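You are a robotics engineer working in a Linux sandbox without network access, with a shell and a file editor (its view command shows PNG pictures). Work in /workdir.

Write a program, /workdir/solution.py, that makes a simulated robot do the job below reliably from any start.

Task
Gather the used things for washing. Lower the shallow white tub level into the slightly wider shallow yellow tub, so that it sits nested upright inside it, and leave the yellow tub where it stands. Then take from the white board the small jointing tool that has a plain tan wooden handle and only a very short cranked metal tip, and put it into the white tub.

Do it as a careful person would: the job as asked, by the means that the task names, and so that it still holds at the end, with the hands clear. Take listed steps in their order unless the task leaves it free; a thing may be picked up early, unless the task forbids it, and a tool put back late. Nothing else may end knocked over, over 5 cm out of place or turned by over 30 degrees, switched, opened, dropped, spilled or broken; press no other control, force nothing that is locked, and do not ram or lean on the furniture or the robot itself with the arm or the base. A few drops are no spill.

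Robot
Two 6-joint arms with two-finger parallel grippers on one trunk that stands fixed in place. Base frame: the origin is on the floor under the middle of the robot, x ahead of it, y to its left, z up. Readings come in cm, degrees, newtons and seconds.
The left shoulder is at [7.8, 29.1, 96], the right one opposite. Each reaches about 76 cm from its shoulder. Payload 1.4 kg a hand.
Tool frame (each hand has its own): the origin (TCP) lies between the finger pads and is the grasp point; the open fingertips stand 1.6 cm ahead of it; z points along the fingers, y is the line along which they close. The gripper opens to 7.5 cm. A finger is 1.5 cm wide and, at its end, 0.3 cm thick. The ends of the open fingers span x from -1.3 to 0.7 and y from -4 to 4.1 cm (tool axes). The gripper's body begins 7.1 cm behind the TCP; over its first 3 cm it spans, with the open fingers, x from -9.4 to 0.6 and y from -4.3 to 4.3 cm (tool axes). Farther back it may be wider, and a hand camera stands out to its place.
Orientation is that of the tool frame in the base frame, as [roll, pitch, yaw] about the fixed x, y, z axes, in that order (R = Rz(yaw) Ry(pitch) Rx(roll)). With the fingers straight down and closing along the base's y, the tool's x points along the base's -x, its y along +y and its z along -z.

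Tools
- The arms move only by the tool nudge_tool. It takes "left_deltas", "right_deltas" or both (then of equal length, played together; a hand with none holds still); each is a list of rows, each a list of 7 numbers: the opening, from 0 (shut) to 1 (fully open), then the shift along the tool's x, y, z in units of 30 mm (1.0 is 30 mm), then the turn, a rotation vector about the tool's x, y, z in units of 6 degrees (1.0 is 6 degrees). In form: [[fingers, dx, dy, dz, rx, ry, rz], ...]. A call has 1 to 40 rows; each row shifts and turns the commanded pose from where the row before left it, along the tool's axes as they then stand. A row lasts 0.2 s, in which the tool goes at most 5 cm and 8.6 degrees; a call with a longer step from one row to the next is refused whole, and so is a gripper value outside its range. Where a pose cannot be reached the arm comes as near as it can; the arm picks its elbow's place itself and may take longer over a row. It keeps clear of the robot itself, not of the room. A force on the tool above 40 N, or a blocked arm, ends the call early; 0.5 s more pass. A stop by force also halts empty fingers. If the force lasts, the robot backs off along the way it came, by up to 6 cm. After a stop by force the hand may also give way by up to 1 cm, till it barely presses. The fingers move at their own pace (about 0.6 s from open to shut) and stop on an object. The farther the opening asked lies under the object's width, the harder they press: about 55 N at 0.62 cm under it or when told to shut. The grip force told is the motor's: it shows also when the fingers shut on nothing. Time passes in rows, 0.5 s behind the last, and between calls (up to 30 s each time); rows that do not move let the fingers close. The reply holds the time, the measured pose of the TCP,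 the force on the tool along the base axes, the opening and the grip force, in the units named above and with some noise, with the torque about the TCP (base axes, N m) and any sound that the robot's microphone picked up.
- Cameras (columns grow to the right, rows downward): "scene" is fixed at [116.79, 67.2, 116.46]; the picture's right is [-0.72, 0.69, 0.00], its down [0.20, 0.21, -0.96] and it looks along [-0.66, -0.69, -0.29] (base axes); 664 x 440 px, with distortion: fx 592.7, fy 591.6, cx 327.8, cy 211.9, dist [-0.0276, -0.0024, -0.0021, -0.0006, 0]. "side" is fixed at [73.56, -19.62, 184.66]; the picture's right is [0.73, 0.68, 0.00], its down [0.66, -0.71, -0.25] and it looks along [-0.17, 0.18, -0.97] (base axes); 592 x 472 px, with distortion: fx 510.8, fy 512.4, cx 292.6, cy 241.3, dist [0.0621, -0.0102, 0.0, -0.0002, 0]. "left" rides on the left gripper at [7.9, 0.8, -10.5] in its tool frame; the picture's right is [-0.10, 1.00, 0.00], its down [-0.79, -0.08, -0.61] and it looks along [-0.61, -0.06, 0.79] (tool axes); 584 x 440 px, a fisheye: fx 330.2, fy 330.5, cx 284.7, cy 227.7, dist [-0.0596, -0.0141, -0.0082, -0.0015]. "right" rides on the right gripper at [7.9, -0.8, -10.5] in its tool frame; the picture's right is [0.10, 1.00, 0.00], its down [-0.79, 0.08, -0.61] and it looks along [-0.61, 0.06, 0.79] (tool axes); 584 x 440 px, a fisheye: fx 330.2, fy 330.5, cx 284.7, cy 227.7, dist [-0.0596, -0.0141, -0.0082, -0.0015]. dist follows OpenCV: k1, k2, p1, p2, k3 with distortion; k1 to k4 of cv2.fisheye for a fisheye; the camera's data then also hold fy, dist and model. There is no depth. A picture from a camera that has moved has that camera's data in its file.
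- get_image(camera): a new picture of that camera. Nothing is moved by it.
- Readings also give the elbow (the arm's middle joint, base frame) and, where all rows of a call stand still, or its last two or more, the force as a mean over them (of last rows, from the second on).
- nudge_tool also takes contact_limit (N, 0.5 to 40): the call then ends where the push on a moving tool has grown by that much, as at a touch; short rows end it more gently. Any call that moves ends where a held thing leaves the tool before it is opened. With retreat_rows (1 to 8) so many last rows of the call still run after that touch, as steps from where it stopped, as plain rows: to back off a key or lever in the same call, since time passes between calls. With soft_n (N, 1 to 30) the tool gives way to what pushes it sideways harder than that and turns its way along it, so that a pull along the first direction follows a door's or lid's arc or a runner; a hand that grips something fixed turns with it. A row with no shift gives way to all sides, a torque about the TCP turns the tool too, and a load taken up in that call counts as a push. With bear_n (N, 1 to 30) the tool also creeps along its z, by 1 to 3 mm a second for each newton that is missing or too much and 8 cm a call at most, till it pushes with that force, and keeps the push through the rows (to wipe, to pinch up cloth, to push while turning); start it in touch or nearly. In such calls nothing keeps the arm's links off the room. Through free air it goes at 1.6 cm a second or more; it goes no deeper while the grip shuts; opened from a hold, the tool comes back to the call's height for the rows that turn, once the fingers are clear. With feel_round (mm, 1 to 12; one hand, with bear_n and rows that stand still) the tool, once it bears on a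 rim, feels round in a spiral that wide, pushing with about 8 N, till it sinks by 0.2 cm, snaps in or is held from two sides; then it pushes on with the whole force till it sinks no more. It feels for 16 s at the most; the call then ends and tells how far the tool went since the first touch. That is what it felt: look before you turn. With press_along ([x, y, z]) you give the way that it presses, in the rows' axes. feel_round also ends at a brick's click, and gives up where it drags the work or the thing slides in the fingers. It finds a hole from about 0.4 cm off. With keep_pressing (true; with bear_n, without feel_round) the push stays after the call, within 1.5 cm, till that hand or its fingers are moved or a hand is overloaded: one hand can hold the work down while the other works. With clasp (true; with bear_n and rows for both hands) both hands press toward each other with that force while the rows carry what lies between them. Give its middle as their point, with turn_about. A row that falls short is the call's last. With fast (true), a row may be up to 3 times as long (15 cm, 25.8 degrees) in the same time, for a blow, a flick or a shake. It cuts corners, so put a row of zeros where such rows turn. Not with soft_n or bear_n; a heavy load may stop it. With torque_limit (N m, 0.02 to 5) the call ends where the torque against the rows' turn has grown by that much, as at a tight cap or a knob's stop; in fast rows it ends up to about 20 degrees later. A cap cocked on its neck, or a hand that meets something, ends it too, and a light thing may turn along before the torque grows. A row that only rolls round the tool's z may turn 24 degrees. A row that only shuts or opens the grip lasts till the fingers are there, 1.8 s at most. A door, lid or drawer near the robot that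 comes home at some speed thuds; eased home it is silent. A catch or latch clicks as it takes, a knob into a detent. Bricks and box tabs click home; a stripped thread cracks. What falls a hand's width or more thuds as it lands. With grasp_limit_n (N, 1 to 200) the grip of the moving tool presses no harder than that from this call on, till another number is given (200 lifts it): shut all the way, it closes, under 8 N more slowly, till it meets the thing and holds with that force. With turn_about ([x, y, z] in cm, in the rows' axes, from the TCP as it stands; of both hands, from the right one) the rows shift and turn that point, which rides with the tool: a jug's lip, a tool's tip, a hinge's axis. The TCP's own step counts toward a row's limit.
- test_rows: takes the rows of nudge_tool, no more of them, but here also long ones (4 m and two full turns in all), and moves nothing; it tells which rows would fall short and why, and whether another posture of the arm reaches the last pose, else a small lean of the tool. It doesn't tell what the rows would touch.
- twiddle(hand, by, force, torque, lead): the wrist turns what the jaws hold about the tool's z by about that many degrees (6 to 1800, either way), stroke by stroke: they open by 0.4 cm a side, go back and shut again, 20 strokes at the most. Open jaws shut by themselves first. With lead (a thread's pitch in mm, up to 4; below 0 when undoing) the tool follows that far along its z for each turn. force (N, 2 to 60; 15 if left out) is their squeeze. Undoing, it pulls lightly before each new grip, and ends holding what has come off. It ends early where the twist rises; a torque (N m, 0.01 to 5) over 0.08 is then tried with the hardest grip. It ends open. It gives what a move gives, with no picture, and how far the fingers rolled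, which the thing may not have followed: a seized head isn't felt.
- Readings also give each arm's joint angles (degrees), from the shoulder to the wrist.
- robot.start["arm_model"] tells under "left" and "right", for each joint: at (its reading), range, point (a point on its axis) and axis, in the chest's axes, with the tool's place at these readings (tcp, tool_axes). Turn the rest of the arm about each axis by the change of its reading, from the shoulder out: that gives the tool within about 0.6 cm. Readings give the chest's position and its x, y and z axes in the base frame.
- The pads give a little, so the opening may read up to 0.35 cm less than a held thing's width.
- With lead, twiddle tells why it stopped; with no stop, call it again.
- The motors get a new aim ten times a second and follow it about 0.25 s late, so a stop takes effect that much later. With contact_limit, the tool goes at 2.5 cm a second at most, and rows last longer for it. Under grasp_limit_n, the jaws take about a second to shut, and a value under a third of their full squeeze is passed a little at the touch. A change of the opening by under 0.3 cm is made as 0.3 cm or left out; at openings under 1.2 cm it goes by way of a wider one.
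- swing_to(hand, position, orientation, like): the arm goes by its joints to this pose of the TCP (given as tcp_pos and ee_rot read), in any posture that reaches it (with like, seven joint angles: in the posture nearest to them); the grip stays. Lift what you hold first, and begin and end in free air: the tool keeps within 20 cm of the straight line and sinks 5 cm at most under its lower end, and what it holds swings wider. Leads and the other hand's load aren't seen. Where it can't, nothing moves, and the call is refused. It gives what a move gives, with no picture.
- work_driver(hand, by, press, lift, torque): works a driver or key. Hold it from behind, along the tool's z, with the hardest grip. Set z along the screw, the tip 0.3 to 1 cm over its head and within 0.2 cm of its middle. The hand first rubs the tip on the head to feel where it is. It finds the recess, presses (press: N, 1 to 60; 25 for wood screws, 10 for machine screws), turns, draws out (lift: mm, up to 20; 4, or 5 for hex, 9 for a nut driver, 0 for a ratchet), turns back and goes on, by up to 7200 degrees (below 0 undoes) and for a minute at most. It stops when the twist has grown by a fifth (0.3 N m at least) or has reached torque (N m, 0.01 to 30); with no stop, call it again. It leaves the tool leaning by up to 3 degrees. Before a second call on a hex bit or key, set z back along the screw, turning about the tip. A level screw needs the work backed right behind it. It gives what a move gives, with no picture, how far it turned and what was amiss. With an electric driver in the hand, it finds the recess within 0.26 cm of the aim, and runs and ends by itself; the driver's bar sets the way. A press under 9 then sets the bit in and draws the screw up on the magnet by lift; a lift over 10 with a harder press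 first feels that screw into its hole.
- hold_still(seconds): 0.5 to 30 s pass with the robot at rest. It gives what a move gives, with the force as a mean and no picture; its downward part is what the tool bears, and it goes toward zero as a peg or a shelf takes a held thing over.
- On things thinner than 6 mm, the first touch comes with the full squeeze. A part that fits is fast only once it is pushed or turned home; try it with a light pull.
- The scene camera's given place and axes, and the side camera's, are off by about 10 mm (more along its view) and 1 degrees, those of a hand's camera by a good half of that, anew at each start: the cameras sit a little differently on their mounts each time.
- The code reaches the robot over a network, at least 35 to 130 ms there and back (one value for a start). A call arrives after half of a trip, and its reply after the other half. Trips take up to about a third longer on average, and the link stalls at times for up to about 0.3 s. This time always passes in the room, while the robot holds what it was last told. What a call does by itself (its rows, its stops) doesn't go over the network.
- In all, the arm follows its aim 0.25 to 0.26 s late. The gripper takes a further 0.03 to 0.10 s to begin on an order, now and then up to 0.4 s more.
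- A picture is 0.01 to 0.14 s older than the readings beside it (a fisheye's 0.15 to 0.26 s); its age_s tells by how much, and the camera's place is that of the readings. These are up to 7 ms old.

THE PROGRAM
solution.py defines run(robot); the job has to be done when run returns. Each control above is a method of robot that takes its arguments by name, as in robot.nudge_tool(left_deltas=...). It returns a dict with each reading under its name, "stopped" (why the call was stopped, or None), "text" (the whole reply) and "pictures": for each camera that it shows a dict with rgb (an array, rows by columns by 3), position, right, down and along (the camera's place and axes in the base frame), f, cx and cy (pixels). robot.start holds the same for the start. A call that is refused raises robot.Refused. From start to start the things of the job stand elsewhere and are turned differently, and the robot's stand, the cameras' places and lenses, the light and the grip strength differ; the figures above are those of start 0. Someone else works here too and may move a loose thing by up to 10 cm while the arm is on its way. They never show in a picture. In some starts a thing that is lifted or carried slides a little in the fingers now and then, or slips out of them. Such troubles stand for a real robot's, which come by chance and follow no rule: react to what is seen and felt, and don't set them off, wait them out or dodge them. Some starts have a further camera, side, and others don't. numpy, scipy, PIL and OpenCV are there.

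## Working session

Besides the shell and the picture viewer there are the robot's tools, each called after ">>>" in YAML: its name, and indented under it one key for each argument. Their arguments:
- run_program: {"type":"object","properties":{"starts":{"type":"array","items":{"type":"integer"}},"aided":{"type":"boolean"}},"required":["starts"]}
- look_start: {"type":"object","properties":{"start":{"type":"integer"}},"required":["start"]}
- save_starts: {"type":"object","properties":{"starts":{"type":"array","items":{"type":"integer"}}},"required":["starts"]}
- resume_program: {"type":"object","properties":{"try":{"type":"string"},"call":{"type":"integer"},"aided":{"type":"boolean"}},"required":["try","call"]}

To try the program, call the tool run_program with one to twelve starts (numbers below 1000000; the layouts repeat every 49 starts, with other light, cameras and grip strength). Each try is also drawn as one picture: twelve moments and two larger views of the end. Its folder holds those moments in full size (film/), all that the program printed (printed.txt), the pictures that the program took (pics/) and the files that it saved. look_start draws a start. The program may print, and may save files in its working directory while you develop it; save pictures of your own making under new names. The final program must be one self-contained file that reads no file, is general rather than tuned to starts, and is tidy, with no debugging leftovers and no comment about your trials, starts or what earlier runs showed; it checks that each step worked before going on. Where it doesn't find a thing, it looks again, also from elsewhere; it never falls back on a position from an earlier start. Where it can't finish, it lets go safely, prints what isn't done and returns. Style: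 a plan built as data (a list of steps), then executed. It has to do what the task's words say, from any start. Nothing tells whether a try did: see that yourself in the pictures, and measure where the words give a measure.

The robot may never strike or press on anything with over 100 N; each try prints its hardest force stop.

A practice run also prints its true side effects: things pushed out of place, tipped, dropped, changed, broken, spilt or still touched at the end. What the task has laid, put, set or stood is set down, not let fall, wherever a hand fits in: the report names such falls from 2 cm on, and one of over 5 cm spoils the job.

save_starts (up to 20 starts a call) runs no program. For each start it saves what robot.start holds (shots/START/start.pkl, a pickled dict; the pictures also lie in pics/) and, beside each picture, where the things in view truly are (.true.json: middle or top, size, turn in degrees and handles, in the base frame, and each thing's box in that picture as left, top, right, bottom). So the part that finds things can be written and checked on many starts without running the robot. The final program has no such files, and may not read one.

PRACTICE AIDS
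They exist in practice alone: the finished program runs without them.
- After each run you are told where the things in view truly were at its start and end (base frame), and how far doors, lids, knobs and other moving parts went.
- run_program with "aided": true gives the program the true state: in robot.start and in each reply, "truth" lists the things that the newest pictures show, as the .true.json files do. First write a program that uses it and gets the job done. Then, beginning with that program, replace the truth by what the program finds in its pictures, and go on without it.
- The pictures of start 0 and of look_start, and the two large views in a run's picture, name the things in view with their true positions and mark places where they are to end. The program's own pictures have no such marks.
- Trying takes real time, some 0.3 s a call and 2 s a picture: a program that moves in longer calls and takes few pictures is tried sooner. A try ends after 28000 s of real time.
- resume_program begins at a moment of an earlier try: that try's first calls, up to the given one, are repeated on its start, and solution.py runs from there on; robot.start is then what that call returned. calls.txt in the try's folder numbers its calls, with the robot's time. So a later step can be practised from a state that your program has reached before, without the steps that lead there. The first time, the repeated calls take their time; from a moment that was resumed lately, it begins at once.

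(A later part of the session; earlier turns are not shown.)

View /workdir/my/m.png

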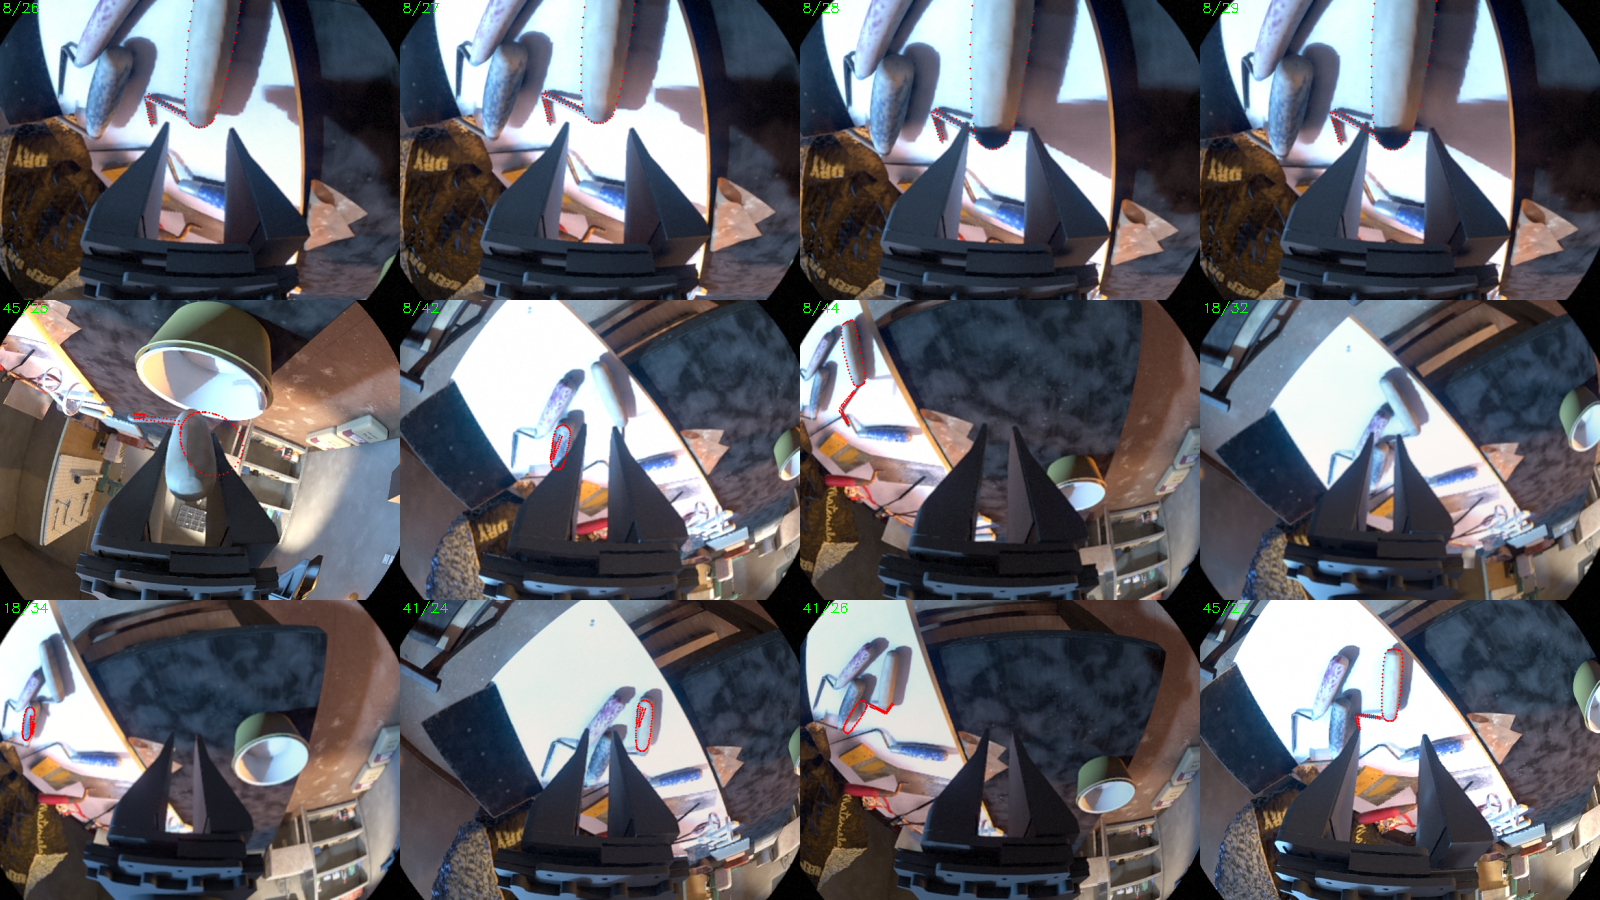

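```bash
cd /workdir && ls && wc -l src/* && cat build.sh && cat src/00_head.py src/10_geometry.py src/20_shapes.py
```

```text
__pycache__
build.sh
cam.py
dbg.sh
e1.py
e2.py
e3.py
e4.py
e5.py
e6.py
e7.py
ed.py
exp1.py
exp2.py
exp_common.py
f1.py
f2.py
far.py
far2.py
fing0.py
j1.py
j2.py
j3.py
j4.py
j5.py
j6.py
j7.py
j8.py
j9.py
k0.py
k1.py
kin.py
lib.py
mm.py
mont.py
my
pics
r1.py
r2.py
r3.py
reach.py
refine.py
runs
sb.sh
shots
show.py
solution.py
src
src_c4
start0
t1.py
t10.py
t11.py
t2.py
t3.py
t4.py
t5.py
t6.py
t7.py
t8.py
t9.py
tab.py
tab2.py
tubfit0.py
z.py
z1.py
    8 src/00_head.py
  110 src/10_geometry.py
  178 src/20_shapes.py
  175 src/30_view.py
  214 src/40_finding.py
   67 src/50_linkage.py
  151 src/60_planning.py
  110 src/70_hand.py
  312 src/80_job.py
   64 src/90_debug.py
 1389 total
#!/bin/sh
if [ "$1" = final ]; then cat src/[0-8]*.py > solution.py; else cat src/*.py > solution.py; fi
python -m py_compile solution.py && wc -l solution.py
from dataclasses import dataclass
from itertools import chain

import cv2
import numpy as np
from scipy.optimize import least_squares
from scipy.spatial.transform import Rotation

# ---------------------------------------------------------------- geometry (cm, degrees)

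X, Y, Z = np.eye(3)
FINGERS_DOWN = np.diag([-1.0, 1.0, -1.0])


def norm(v):
    return float(np.linalg.norm(v))


def unit(v):
    v = np.asarray(v, float)
    return v / (np.linalg.norm(v, axis=-1, keepdims=True) + 1e-12)


def spin(rotvec):
    """Rotation matrices for rotation vectors in degrees."""
    return Rotation.from_rotvec(np.asarray(rotvec, float), degrees=True).as_matrix()


def rotvec_of(R):
    return Rotation.from_matrix(R).as_rotvec(degrees=True)


def wrapped(degrees):
    return (degrees + 180) % 360 - 180


def bearing(v):
    return np.degrees(np.arctan2(v[..., 1], v[..., 0]))


def toward(degrees):
    a = np.radians(degrees)
    return np.stack([np.cos(a), np.sin(a), np.zeros_like(a)], -1)


def angle_between(a, b):
    return float(np.degrees(np.arccos(np.clip(unit(a) @ unit(b), -1, 1))))


def aligning(a, b):
    """The least rotation that takes direction a to direction b."""
    return spin(unit(np.cross(a, b)) * angle_between(a, b))


def about(axis, degrees):
    return spin(np.multiply.outer(degrees, axis))


def excess(value, limit=0.0):
    return np.maximum(value - limit, 0.0)


class Pose:
    """A place p and axes R, or arrays of them; calling it maps points of its own frame outward."""

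    def __init__(self, p=(0, 0, 0), R=np.eye(3)):
        self.p, self.R = np.array(p, float), np.array(R, float)

    def __call__(self, points):
        points = np.asarray(points, float)
        if points.ndim == 1:
            return self.R @ points + self.p
        return self.turn(points) + self.p[..., None, :]

    def __getitem__(self, index):
        return Pose(self.p[index], self.R[index] if self.R.ndim > 2 else self.R)

    def turn(self, directions):
        return directions @ self.R.swapaxes(-1, -2)

    def __matmul__(self, other):
        return Pose((self.R @ other.p[..., None])[..., 0] + self.p, self.R @ other.R)

    def inverse(self):
        back = self.R.swapaxes(-1, -2)
        return Pose(-(back @ self.p[..., None])[..., 0], back)

    def shifted(self, by):
        return Pose(self.p + by, self.R)

    def raised(self, by):
        return self.shifted(np.multiply.outer(by, Z))

    def levelled(self):
        return Pose(self.p, about(Z, bearing(self.R[:, 0])))

    def blend(self, other, t):
        return Pose(self.p + np.multiply.outer(t, other.p - self.p), self.R @ about(rotvec_of(self.R.T @ other.R), t))

    def gap(self, other):
        """Distance and angle to another pose."""
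        return norm(other.p - self.p), norm(rotvec_of(self.R.T @ other.R))


def cheapest(cost, *ranges):
    """The arguments within the ranges at which a vectorised cost is least, and that cost."""
    low, high = np.array(ranges, float).T
    rng = np.random.default_rng(0)
    tries = rng.uniform(low, high, (800 * len(ranges), len(ranges)))
    for _ in range(12):
        costs = cost(*tries.T)
        best = tries[np.argsort(costs)[:40]]
        steps = best[rng.integers(40, size=600)] - best[rng.integers(40, size=600)]
        offspring = best[rng.integers(20, size=600)] + steps * rng.uniform(0, 0.9, (600, 1))
        tries = np.clip(np.vstack([best, offspring + rng.normal(0, 0.005, steps.shape) * (high - low)]), low, high)
    return tries[0], float(costs.min())


# ---------------------------------------------------------------- shapes of the things

BENCH_Z = 76.2          # heights at which a search begins; each close look measures them anew
BOARD_Z = 77.8


def along_line(points, count):
    """Evenly spaced points of a polyline, with its directions there."""
    points = np.asarray(points, float)
    run = np.r_[0, np.cumsum(np.linalg.norm(np.diff(points, axis=0), axis=1))]
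    at = (np.arange(count) + 0.5) / count * run[-1]
    piece = np.searchsorted(run, at) - 1
    direction = unit(np.diff(points, axis=0))[piece]
    return points[piece] + direction * (at - run[piece])[:, None], direction


def rod_edges(centres, directions, radius, eye):
    """Both outlines of a round rod as seen from the eye."""
    side = unit(np.cross(directions, eye - centres)) * np.reshape(radius, (-1, 1))
    return np.concatenate([centres + side, centres - side], -2), np.concatenate([directions, directions], -2)


def silhouette(cloud, eye, count):
    """The outline of a convex cloud of points as seen from the eye."""
    rays = (cloud - eye) @ aligning(Z, cloud.mean(0) - eye)
    corners = cv2.convexHull((rays[:, :2] / rays[:, 2:]).astype(np.float32), returnPoints=False).ravel()
    loop = np.roll(corners, -corners.argmin())
    return along_line(cloud[np.r_[loop, loop[0]]], count)


class Tub:
    """A cone with a bead round its rim. Its frame lies at the rim's top, z up."""
    BEAD = 0.27
    RING = toward(np.arange(0, 360, 6.0))
    ROUND = np.cross(Z, RING)
    middle = np.zeros(3)

    def __init__(self, name, rim, foot, height):
        self.name, self.rim, self.foot, self.height = name, rim, foot, height
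        self.wall = rim + 0.03
        self.slope = (self.wall - foot) / height

    def bead_outline(self, eye):
        """The bead's edges, but for those that blend with the wall or hide behind the near rim."""
        points, directions = rod_edges(self.RING * self.rim - Z * self.BEAD, self.ROUND, self.BEAD, eye)
        near, open_top = self.RING @ eye > self.rim + 1.3, eye[2] > 0.08 * norm(eye)
        distinct = np.r_[~near & open_top, near | open_top]
        return points[distinct], directions[distinct]

    def outline(self, eye):
        parts = [self.bead_outline(eye)]
        level = self.wall + self.slope * eye[2]
        facing = self.RING @ eye > level
        parts.append(((self.RING * self.foot - Z * self.height)[facing], self.ROUND[facing]))
        if abs(level) < 0.95 * norm(eye[:2]):
            for side in (-1, 1):
                out = toward(bearing(eye) + side * np.degrees(np.arccos(level / norm(eye[:2]))))
                parts.append(along_line([out * (self.wall - self.slope) - Z, out * self.foot - Z * self.height], 8))
        return [np.vstack(part) for part in zip(*parts)]

    def hulls(self):
        return [np.vstack([self.RING * (self.rim + self.BEAD), self.RING * self.foot - Z * self.height])]

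    def overlap(self, pose, balls, margin):
        """How far balls (x, y, z, radius) that ride on a pose in this frame must rise to clear tub and bench."""
        centres, radii = pose(balls[:, :3]), balls[:, 3]
        r, wide = np.hypot(centres[..., 0], centres[..., 1]), radii + margin
        inner, outer = self.rim - self.BEAD, self.rim + self.BEAD + 0.7
        beside = excess(np.maximum(inner - r, r - outer))
        on_rim = np.sqrt(excess(wide ** 2 - beside ** 2)) - margin
        within = np.maximum(0.25 - self.height + radii, (r + wide - inner) / self.slope)
        lowest = np.where(beside < wide, on_rim, np.where(r < inner, within, 1.0 - self.height + radii))
        return (lowest - centres[..., 2]).max(-1)


class Nest(Tub):
    """One tub seated in another, in the inner one's frame."""

    def __init__(self, name, inner, outer, seated):
        super().__init__(name, inner.rim, inner.foot, inner.height)
        self.outer, self.drop = outer, Z * seated

    def outline(self, eye):
        points, directions = self.outer.outline(eye + self.drop)
        points = points - self.drop
        crossing = points + (eye - points) * ((-self.BEAD - points[:, 2]) / np.maximum(eye[2] - points[:, 2], 0.1))[:, None]
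        past_rim = (np.hypot(crossing[:, 0], crossing[:, 1]) > self.rim + self.BEAD + 0.1) & (points @ eye > -2 * norm(eye))
        return [np.vstack(part) for part in zip(self.bead_outline(eye), (points[past_rim], directions[past_rim]))]


class Jointer:
    """A turned handle along x from its butt, and a crank that is rolled up from the right by some degrees."""
    name = "jointer"
    STATIONS = np.array([0.0, 0.4, 1.0, 2.2, 4.0, 6.0, 8.0, 9.7, 10.9, 11.4])
    RADII = np.array([0.81, 1.04, 1.11, 1.2, 1.27, 1.28, 1.27, 1.19, 1.07, 0.81])
    RADIUS = RADII.max()
    CRANK = np.array([[11.85, 0.0, -0.14], [12.02, -5.41, -1.0], [15.61, -5.06, -0.95]])
    WIRE = 0.17
    middle = np.array([6.4, 0.0, 0.0])

    def __init__(self, roll):
        self.roll, self.crank = roll, self.CRANK @ about(X, roll)
        ring = np.roll(Tub.RING, 1, axis=1)
        self.handle = np.vstack([X * s + ring * r for s, r in zip(self.STATIONS, self.RADII)])
        axis, wire = along_line([X * 0.4, X * 11.0], 10)[0], along_line(self.crank, 9)[0]
        self.balls = np.vstack([np.c_[axis, np.interp(axis[:, 0], self.STATIONS, self.RADII)],
                                np.c_[np.vstack([wire, self.crank]), np.full(12, self.WIRE)]])

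    def pieces(self, eye):
        """The outlines of the handle, the shank and the tip."""
        elbow, corner, tip = self.crank
        points, directions = silhouette(self.handle, eye, 132)
        kept = (np.arange(132) % 3 == 0) | (abs(directions[:, 0]) < 0.8)        # closer together round the ends
        return [(points[kept], directions[kept]),
                rod_edges(*along_line([0.75 * elbow + 0.25 * corner, corner], 12), self.WIRE, eye),
                rod_edges(*along_line([corner, tip], 10), self.WIRE, eye)]

    def outline(self, eye):
        return [np.vstack(part) for part in zip(*self.pieces(eye))]

    def hulls(self):
        return [self.handle, self.crank[:2], self.crank[1:]]


class Handle(Jointer):
    """The jointer without regard to its crank."""

    def outline(self, eye):
        return self.pieces(eye)[0]


class Fingers:
    """Both fingers at a given opening, in the tool frame."""
    TIP = 1.6
    GAZE = np.array([-0.61, 0.0, 0.79])     # where the hand's camera looks
    BACK = np.array([[0.5, 0.28, 1.63], [0.51, 0.77, -1.16], [0.48, 1.59, -3.06], [0.54, 2.36, -5.07],
                     [0.2, 2.55, -5.8]])
    CREASE = np.array([[0.43, -0.03, 1.6], [0.67, 0.37, -5.6]])
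    FRONT = np.array([[-0.37, 0.02, 1.75], [-1.69, 0.0, 0.29], [-2.79, 0.1, -0.8], [-4.94, 0.22, -3.22]])
    BODY = np.array([[x, y, z] for x in (-9.4, 0.6) for y in np.linspace(-6.5, 6.5, 7) for z in (-5.8, -10.0)])
    FINGER_BALLS = np.array([[0.25, 0.15, 1.4, 0.22], [0.15, 0.3, 0.2, 0.35], [0.1, 0.4, -1.1, 0.45],
                             [0.0, 0.7, -2.5, 0.7], [-0.3, 1.0, -4.0, 1.0], [-0.6, 1.2, -5.5, 1.3],
                             [-0.3, 0.1, 1.4, 0.22], [-1.3, 0.2, 0.3, 0.3], [-2.4, 0.25, -0.8, 0.35],
                             [-3.5, 0.3, -2.0, 0.4], [-4.5, 0.4, -3.2, 0.5]])
    WRIST_BALLS = np.array([[x, y, -8.6, 1.6] for x in (-1.0, -4.4, -7.8) for y in (-4.0, 0.0, 4.0)]
                           + [[9.0, 0.0, -11.9, 2.0], [-4.4, 0.0, -14.0, 4.0], [-4.4, 0.0, -20.0, 4.0]])
    middle = np.zeros(3)

    def __init__(self, opening):
        self.opening = opening
        centres, radii = self.FINGER_BALLS[:, :3], self.FINGER_BALLS[:, 3]
        self.balls = np.vstack([np.c_[finger, radii] for finger in self.both(centres)] + [self.WRIST_BALLS])

    def both(self, points):
        return [(np.asarray(points) + Y * self.opening / 2) * [1, side, 1] for side in (-1, 1)]

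    def lowest(self, pose):
        return (pose(self.balls[:, :3])[..., 2] - self.balls[:, 3]).min(-1)

    def outline(self, eye):
        lines = ((self.BACK, 24), (self.CREASE, 10), (self.FRONT, 18), ([self.CREASE[0], self.BACK[0]], 2))
        parts = [along_line(line, count) for points, count in lines for line in self.both(points)]
        return [np.vstack(part) for part in zip(*parts)]

    def hulls(self):
        tip = np.vstack([self.BACK[:2], self.CREASE[:1], self.FRONT[:3]])
        root = np.vstack([self.BACK[1:], self.CREASE[1:], self.FRONT[2:], [[-7.5, 0.3, -6.0]]])
        return self.both(tip) + self.both(root) + [self.BODY]


WHITE = Tub("white tub", rim=6.4, foot=5.64, height=6.3)
YELLOW = Tub("yellow tub", rim=7.03, foot=5.87, height=6.85)
SEATED = 0.85           # height of the white tub's rim over the yellow one's when nested
NEST = Nest("pair of tubs", WHITE, YELLOW, SEATED)
JOINTER, HANDLE = Jointer(0), Handle(0)
ROLLED_JOINTERS = [Jointer(roll) for roll in range(0, 201, 10)]
```

```bash
cd /workdir && cat src/30_view.py src/40_finding.py
```

```text
# ---------------------------------------------------------------- pictures

class View:
    """One picture with its camera, and the thin edges in it with their directions."""

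    def __init__(self, picture, camera=None):
        self.rgb = picture["rgb"]
        self.camera = camera or self.camera_of(picture)
        self.focal = np.array([picture["f"], picture.get("fy", picture["f"])], float)
        self.centre = np.array([picture["cx"], picture["cy"]], float)
        self.lens = np.array(picture.get("dist", np.zeros(5)), float)
        self.fisheye = picture.get("model") == "fisheye"
        self.shade = cv2.GaussianBlur((self.rgb / 255.0).astype(np.float32) ** 0.6, (0, 0), 0.8)
        self.marks = {"edge": self._edges(), "line": self._lines()}
        self.clear = np.zeros(self.rgb.shape[:2], np.uint8)
        self.clear[3:-3, 3:-3] = 1
        if self.fisheye:
            rows, cols = np.indices(self.clear.shape)
            self.clear[np.hypot(cols - self.centre[0], rows - self.centre[1]) > 0.93 * self.focal[0]] = 0
        self._blurred = {}

    @staticmethod
    def camera_of(picture):
        u, _, vt = np.linalg.svd(np.array([picture[k] for k in ("right", "down", "along")], float).T)
        return Pose(picture["position"], u @ vt)

    @staticmethod
    def _beside(image, a, b, distance):
        """The image's values on both sides of each pixel, across the direction that (a, b) encodes."""
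        normal = np.arctan2(b, a) / 2
        rows, cols = np.indices(image.shape, np.float32)
        return [cv2.remap(image, cols + d * np.cos(normal), rows + d * np.sin(normal), cv2.INTER_LINEAR,
                          borderMode=cv2.BORDER_REPLICATE) for d in (distance, -distance)]

    def _edges(self):
        """Per pixel: an edge's strength (0 to 1) times the cosine and sine of twice its normal's angle."""
        gx, gy = cv2.Sobel(self.shade, -1, 1, 0) / 8, cv2.Sobel(self.shade, -1, 0, 1) / 8
        a, b = (gx * gx - gy * gy).mean(2), (2 * gx * gy).mean(2)
        power = np.hypot(a, b)
        crest = np.maximum(*self._beside(power, a, b, 1.0)) <= power
        return np.dstack([a, b]) * (crest / (power + 0.011 ** 2))[..., None]

    def _lines(self):
        """The same for thin lines: dark ones on a bright ground and bright ones on a dark ground."""
        grey = self.shade.mean(2)
        ground, smooth = np.sign(cv2.blur(grey, (21, 21)) - 0.4), cv2.GaussianBlur(grey, (0, 0), 1.6)
        xx, xy, yy = (ground * cv2.Sobel(smooth, -1, 2 - n, n) for n in range(3))
        a, b = xx - yy, 2 * xy
        bend = xx + yy + np.hypot(a, b)
        crest = np.maximum(*self._beside(bend, a, b, 1.0)) <= bend
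        depth = excess(np.minimum(*(ground * (side - grey) for side in self._beside(grey, a, b, 5.0))))
        return unit(np.dstack([a, b])).astype(np.float32) * (crest * depth ** 2 / (depth ** 2 + 0.06 ** 2))[..., None]

    def project(self, points):
        x, y, z = np.moveaxis((points - self.camera.p) @ self.camera.R, -1, 0)
        k = self.lens
        if self.fisheye:
            r = np.hypot(x, y) + 1e-9
            t = np.minimum(np.arctan2(r, z), 1.25)
            t2 = t * t
            gain = t * (1 + t2 * (k[0] + t2 * (k[1] + t2 * (k[2] + t2 * k[3])))) / r
            return np.stack([x * gain, y * gain], -1) * self.focal + self.centre
        z = np.maximum(z, 1e-3)
        x, y = np.clip(x / z, -1.2, 1.2), np.clip(y / z, -1.2, 1.2)
        r2 = x * x + y * y
        gain = 1 + r2 * (k[0] + r2 * (k[1] + r2 * k[4]))
        return np.stack([x * gain + 2 * k[2] * x * y + k[3] * (r2 + 2 * x * x),
                         y * gain + k[2] * (r2 + 2 * y * y) + 2 * k[3] * x * y], -1) * self.focal + self.centre

    def pixels_per_cm(self, points):
        return self.focal[0] / np.linalg.norm(points - self.camera.p, axis=-1)

    @staticmethod
    def sample(image, pixels):
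        flat = pixels.reshape(-1, 2).astype(np.float32)
        grid = np.resize(flat, (len(flat) // 1024 + 1, 1024, 2))
        values = cv2.remap(image, grid, None, cv2.INTER_LINEAR).reshape(grid.size // 2, -1)[:len(flat)]
        return values.reshape(pixels.shape[:-1] + image.shape[2:])

    def within(self, points):
        pixels = self.project(points)
        return ((pixels > 0) & (pixels < self.rgb.shape[1::-1])).all(-1)

    def shows(self, points):
        return self.sample(self.clear, self.project(points)) > 0

    def cover(self, shape, pose):
        """Leave out of account what a shape hides."""
        for points in shape.hulls():
            hull = cv2.convexHull(self.project(pose(points)).round().astype(np.int32))
            cv2.fillConvexPoly(self.clear, hull, 0)
            cv2.polylines(self.clear, [hull], True, 0, 6)
        self._blurred = {}

    def trace(self, points, directions):
        """Pixels of outline points, and the outline's unit normals there."""
        pixels = self.project(points)
        return pixels, unit(self.project(points + 0.05 * directions) - pixels)[..., ::-1] * [1, -1]

    def support(self, points, directions, blur, mark="edge"):
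        """For each point, how well an edge or line of its direction lies within the blur (up to 1)."""
        blur = max(1.2, round(2 * blur) / 2)
        if (mark, blur) not in self._blurred:
            marks = self.marks[mark] * self.clear[..., None]
            self._blurred[mark, blur] = cv2.GaussianBlur(marks, (0, 0), blur) * 2.5 * blur
        pixels, n = self.trace(points, directions)
        found = self.sample(self._blurred[mark, blur], pixels)
        return np.minimum(found[..., 0] * (n[..., 0] ** 2 - n[..., 1] ** 2)
                          + found[..., 1] * 2 * n[..., 0] * n[..., 1], 1.0)

    def nearest_edges(self, pixels, normals):
        """The strongest step in colour close along each normal, and whether there is one."""
        offsets = np.arange(-2.5, 2.6, 0.25)
        ahead, behind = (self.sample(self.shade, pixels[:, None] + (offsets + d)[:, None] * normals[:, None])
                         for d in (0.6, -0.6))
        step = np.linalg.norm(ahead - behind, axis=-1)
        best = step.argmax(1)
        found = (best > 0) & (best < len(offsets) - 1) & (step.max(1) > 0.02)
        return pixels + offsets[best, None] * normals, found & (self.sample(self.clear, pixels) > 0)


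@dataclass
class Sighting:
    """Where a shape lies, how well its outline fits, what share of that is in view, and the verdict on it."""
    shape: object
    pose: Pose
    score: float = 0.0
    seen: float = 0.0
    merit: float = 0.0

    @property
    def middle(self):
        return self.pose(self.shape.middle)


def fit(view, shape, guess, shift, turn, pivot=None):
    """Fit a shape's outline to the edges.

    shift and turn say how far off the guess may be along the axes of the pivot, by default the shape's middle.
    """
    spread = np.r_[np.broadcast_to(shift, 3), np.broadcast_to(turn, 3)] + 1e-3
    pivot = pivot or guess @ Pose(shape.middle)
    from_pivot = pivot.inverse() @ guess
    rng = np.random.default_rng(0)

    def pose_at(x):
        return pivot @ Pose(x[..., :3], spin(x[..., 3:])) @ from_pivot

    def outline_at(x):
        return shape.outline(pose_at(x).inverse()(view.camera.p))

    x, cover = np.zeros(6), np.diag(spread ** 2)
    widest = np.clip(0.3 * spread[:3].max() * view.pixels_per_cm(pivot.p), 1.5, 7.0)
    for blur, count in zip(np.geomspace(widest, 1.2, 8), (1500, 600, 400, 300, 250, 250, 200, 200)):
        points, directions = outline_at(x)
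        tries = np.vstack([x, rng.multivariate_normal(x, cover, count)])
        poses = pose_at(tries)
        merit = view.support(poses(points), poses.turn(directions), blur).mean(1) - 0.003 * ((tries / spread) ** 2).sum(1)
        best = tries[np.argsort(-merit)[:25]]
        x, cover = best.mean(0), 1.5 * np.cov(best.T) + np.diag((0.02 * spread) ** 2)
    for _ in range(3):
        points, directions = outline_at(x)
        pixels, normals = view.trace(pose_at(x)(points), pose_at(x).turn(directions))
        edges, found = view.nearest_edges(pixels, normals)

        def misses(x):
            return np.r_[((view.project(pose_at(x)(points)) - edges) * normals).sum(1)[found], 4.0 * x / spread]

        x = least_squares(misses, x, loss="soft_l1", f_scale=0.4, x_scale=spread, max_nfev=12).x
    pose = pose_at(x)
    shown = view.shows(pose(points))
    score = view.support(pose(points), pose.turn(directions), 1.2)[shown].sum() / max(shown.sum(), 10)
    return Sighting(shape, pose, float(score), float(shown.mean()))


# ---------------------------------------------------------------- finding things in a picture

def peaks(places, merits, apart, count):
    """Indices of the best places, each some way from the better ones."""
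    left, kept = np.argsort(-merits)[:200 * count], []
    while len(left) and len(kept) < count:
        kept.append(left[0])
        left = left[np.linalg.norm(places[left] - places[left[0]], axis=1) > apart]
    return kept


def places_in_view(view, centre, radius, steepness):
    """A grid on a level disc, as far as the camera sees it from above."""
    ticks = np.arange(-radius, radius, 0.6)
    offsets = np.stack(np.meshgrid(ticks, ticks, [0.0]), -1).reshape(-1, 3)
    places = centre + offsets[np.linalg.norm(offsets, axis=1) <= radius]
    return places[view.within(places) & (unit(view.camera.p - places)[:, 2] > steepness)]


def whiteness(view, pose):
    """About 1.15 for the inside of a white tub and 0.6 for a yellow one, in warm light and in cold."""
    spots = pose(np.vstack([Tub.RING[::4] * r - Z * 0.7 for r in (1.5, 3.0, 4.5)]))
    red, green, blue = view.sample(view.rgb, view.project(spots))[view.shows(spots)].T + 2.0
    return float(np.median(red * blue / green ** 2 * (green / 100) ** 0.35)) if len(green) > 8 else None


def tub_match(view, found):
    return found.score - excess(0.25, found.seen)


def tub_likeness(view, found):
    """The match, less what speaks for the other tub."""
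    sign, colour = -1 if found.shape is YELLOW else 1, whiteness(view, found.pose)
    return tub_match(view, found) - 0.07 - (0.1 if colour is None else 3 * excess(0.03, sign * (colour - 0.9)))


def tub_guesses(view, tub, centre, radius):
    """Try the outline at all places of a disc, and some way above and below it where that looks different."""
    eye = view.camera.p
    step = max(0.8, 0.07 * (eye - centre)[2])
    heights = np.arange(-int(4.1 / step), int(4.1 / step) + 1) * step
    places = np.vstack([places_in_view(view, centre + Z * height, radius, 0.15) for height in heights])
    distances = np.linalg.norm(eye - places, axis=1)
    aspects = (4 * np.log(distances)).round() + 100 * (8 * unit(eye - places)[:, 2]).round()
    merits = np.zeros(len(places))
    for alike in (aspects == aspect for aspect in np.unique(aspects)):
        poses = Pose(places[alike], about(Z, bearing(eye - places[alike])))
        points, directions = tub.outline(poses[0].inverse()(eye))
        few, blur = slice(None, None, len(points) // 30), np.clip(0.35 * view.pixels_per_cm(poses.p[0]), 1.5, 7.0)
        merits[alike] = view.support(poses(points[few]), poses.turn(directions[few]), round(blur)).mean(-1)
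    return [Pose(places[i]) for i in peaks(places, merits, 3.0, 5)]


def handle_support(view, poses, blur):
    centres, directions = along_line([X, X * 10.5], 6)
    directions = np.broadcast_to(poses.turn(directions), poses.p.shape[:-1] + directions.shape)
    return view.support(*rod_edges(poses(centres), directions, 1.22, view.camera.p), blur).mean(-1)


def line_support(view, poses, start, end, blur):
    points, directions = along_line([start, end], 4)
    directions = np.broadcast_to(poses.turn(directions), poses.p.shape[:-1] + directions.shape)
    return view.support(poses(points), directions, blur, "line").mean(-1)


def crank_support(view, shape, poses, blur):
    """How well wire is seen along the shank and along the tip."""
    elbow, corner, tip = shape.crank
    return [line_support(view, poses, 0.75 * elbow + 0.25 * corner, corner, blur),
            line_support(view, poses, corner, tip, blur)]


def overlong(view, shape, poses, blur):
    """How well wire is seen beyond the end of the short tip."""
    _, corner, tip = shape.crank
    return excess(line_support(view, poses, tip + 0.3 * (tip - corner), tip + 0.9 * (tip - corner), blur), 0.1)


def mottling(view, pose):
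    """How much a handle's brightness varies from spot to spot along it."""
    eye = pose.inverse()(view.camera.p)
    facing = about(X, np.degrees(np.arctan2(eye[2], eye[1])) + np.array([-30, -10, 10, 30])) @ Y
    spots = pose(np.outer(np.arange(1.5, 10.0, 0.4), X) + 1.2 * facing[:, None])
    shade, shown = view.sample(view.shade, view.project(spots)) + 0.03, view.shows(spots)
    bumps = abs(shade[:, 1:-1] * 2 / (shade[:, :-2] + shade[:, 2:]) - 1).mean(-1)[shown[:, :-2] & shown[:, 2:]]
    return float(np.percentile(bumps, 65)) if len(bumps) else 1.0


def jointer_match(view, found):
    """High only where the handle's sides and ends, the shank and the tip all fit, as far as they are in view."""
    eye = found.pose.inverse()(view.camera.p)
    (points, directions), *crank = found.shape.pieces(eye)
    butt, front, left = points[:, 0] < 0.45, points[:, 0] > 10.85, points @ np.cross(X, eye) > 0
    side = ~butt & ~front
    parts = [(points[part], directions[part], "edge") for part in (butt, front, front, side & left, side & ~left)]
    parts += [(*part, "edge") for part in crank] + [(*along_line(found.shape.crank[1:], 5), "line")]
    scores = []
    for points, directions, mark in parts:
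        shown = view.shows(found.pose(points))
        if shown.sum() >= 3:
            scores.append(view.support(found.pose(points[shown]), found.pose.turn(directions[shown]), 1.5, mark).mean())
    return np.mean(scores + sorted(scores)[:2]) - 0.03 * (len(parts) - len(scores)) if len(scores) > 3 else 0.0


def jointer_likeness(view, found):
    """The match, less what speaks for another tool or for no tool: a mottled handle, a long tip, a dark ground."""
    ground = np.median(view.sample(view.shade, view.project(found.pose(found.shape.crank[2] + 1.5 * Tub.RING[::6]))))
    return (jointer_match(view, found) - 15 * excess(mottling(view, found.pose), 0.014) - 0.1 * (ground < 0.6)
            - 0.3 * overlong(view, found.shape, found.pose, 2.5) - 0.03 * (found.shape.roll > 0))


def crank_guesses(view, centre, radius):
    """First any bent wire like the crank, then those with a handle on them, a little nearer or farther too."""
    eye, shape, corner = view.camera.p, JOINTER, JOINTER.crank[1]
    places = places_in_view(view, centre - Z, radius + 7.0, 0.3)
    if not len(places):
        return []
    blur = min(7.0, 0.3 * np.median(view.pixels_per_cm(places)))
    turns = about(Z, np.arange(0, 360, 12.0))
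    merits = np.array([np.minimum(*crank_support(view, shape, Pose(places - R @ corner, R), blur)) for R in turns])
    turn, place = np.unravel_index(np.argsort(-merits.ravel())[:600], merits.shape)
    twist, scale = np.reshape(np.meshgrid(np.arange(-6, 7, 3.0), [0.86, 0.93, 1.0, 1.07, 1.15]), (2, -1))
    R = (turns[turn, None] @ about(Z, twist)).reshape(-1, 3, 3)
    poses = Pose((eye + (places[place, None] - eye) * scale[:, None]).reshape(-1, 3) - R @ corner, R)
    handle = handle_support(view, poses, 0.8 * blur)
    parts = np.array([handle, *crank_support(view, shape, poses, 0.8 * blur)])
    merits = parts.mean(0) + parts.min(0) + 0.5 * handle - 0.7 * overlong(view, shape, poses, 0.8 * blur)
    marks = view.project(poses(np.array([2 * X, corner]))).reshape(-1, 4)
    return [poses[i] for i in peaks(marks, merits, 5 * blur, 8)]


def handle_guesses(view, centre, radius):
    """Any plain rod as thick and as long as the handle, near the camera."""
    places = places_in_view(view, centre, radius, 0.5)
    if not len(places):
        return []
    blur = min(7.0, 0.3 * np.median(view.pixels_per_cm(places)))
    turns = about(Z, np.arange(0, 180, 7.5))
    merits = np.array([handle_support(view, Pose(places - R @ HANDLE.middle, R), blur) for R in turns])
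    R = turns[merits.argmax(0)]
    poses = Pose(places - R @ HANDLE.middle, R)
    fits = [fit(view, HANDLE, poses[i], (1.2, 0.5, 1.2), (0, 6, 4)) for i in peaks(places, merits.max(0), 2.5, 10)]
    fits.sort(key=lambda found: 15 * excess(mottling(view, found.pose), 0.014) - found.score * found.seen)
    return [found.pose for found in fits[:3]]


def with_crank(view, handle):
    """The jointer whose crank stands off either end of a handle where wire is best seen."""
    ways = [(shape, pose) for pose in (handle, handle @ Pose(X * Jointer.STATIONS[-1], about(Z, 180)))
            for shape in ROLLED_JOINTERS]
    merits = [sum(crank_support(view, shape, pose, 4.0)) for shape, pose in ways]
    fits = [fit(view, *ways[i], 0.3, (5.0, 2.5, 2.5)) for i in np.argsort(merits)[-3:]]
    return max(fits, key=lambda found: jointer_match(view, found))


def match(view, found):
    return (tub_match if isinstance(found.shape, Tub) else jointer_match)(view, found)


def best_of(view, fits, judge, least=0.43, handicaps=0.0):
    """The fit that is judged best, if it is good enough."""
    for found in fits:
        found.merit = float(judge(view, found))
    if fits:
        best = fits[np.argmax(np.array([found.merit for found in fits]) - handicaps)]
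        if best.merit > least:
            return best
    return None


def follow(view, last):
    """Find a thing close to where it was last seen."""
    if isinstance(last.shape, Tub):
        leeways = [(shift, (turn, turn, 0.0)) for shift, turn in ((0.4, 1.5), (0.8, 2.5), (1.8, 3.5))]
    else:
        leeways = [(0.3, 1.0), ((0.4, 0.7, 0.5), 1.5), ((1.5, 1.5, 0.7), 4.0)]
    fits = [fit(view, last.shape, last.pose, shift, turn) for shift, turn in leeways]
    return best_of(view, fits, match, 0.34, np.array([0.0, 0.01, 0.06]))


def follow_held(view, held, tool):
    """Find a thing in the hand, where it may have slid and swivelled between the pads."""
    def fitted(swivel, leeway):
        guess = tool @ Pose(R=about(Y, swivel)) @ held.pose
        return fit(view, held.shape, guess, (0.5 * leeway, 0.15, 0.5 * leeway), (2.0, 3.5 * leeway, 2.0), tool)

    fits, handicaps = [fitted(0, leeway) for leeway in (0.5, 1.2, 2.5)], [0.0, 0.01, 0.04]
    if max(match(view, found) for found in fits) < 0.55:
        fits, handicaps = fits + [fitted(swivel, 2.0) for swivel in (-60, -45, -30, -15, 15, 30, 45, 60)], handicaps + 8 * [0.08]
    return best_of(view, fits, match, 0.34, np.array(handicaps))


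def search(view, shape, centre, radius):
    """Look for a thing that rests about level, with its middle on a disc."""
    if isinstance(shape, Tub):
        fits = [fit(view, shape, pose, 0.8, (3.5, 3.5, 0)) for pose in tub_guesses(view, shape, centre, radius)]
        return best_of(view, fits, tub_likeness)
    fits = [fit(view, JOINTER, pose, (0.6, 0.5, 0.3), 2.5) for pose in crank_guesses(view, centre, radius)]
    if max((jointer_likeness(view, found) for found in fits), default=0.0) < 0.55:
        fits += [with_crank(view, pose) for pose in handle_guesses(view, centre, radius)]
    return best_of(view, fits, jointer_likeness)


def inside_of(view, tub):
    """The shades that a view shows within a tub's rim."""
    spots = tub(np.vstack([Tub.RING[::int(5 / r)] * r - Z for r in np.arange(0.5, 5.0, 0.4)]))
    return view.sample(view.shade, view.project(spots)) + 0.02


def changed_share(before, after):
    """The share of spots that look different, whatever the exposure."""
    return float((abs(after - before * np.median(after / before, axis=0)).max(1) > 0.09).mean())
```

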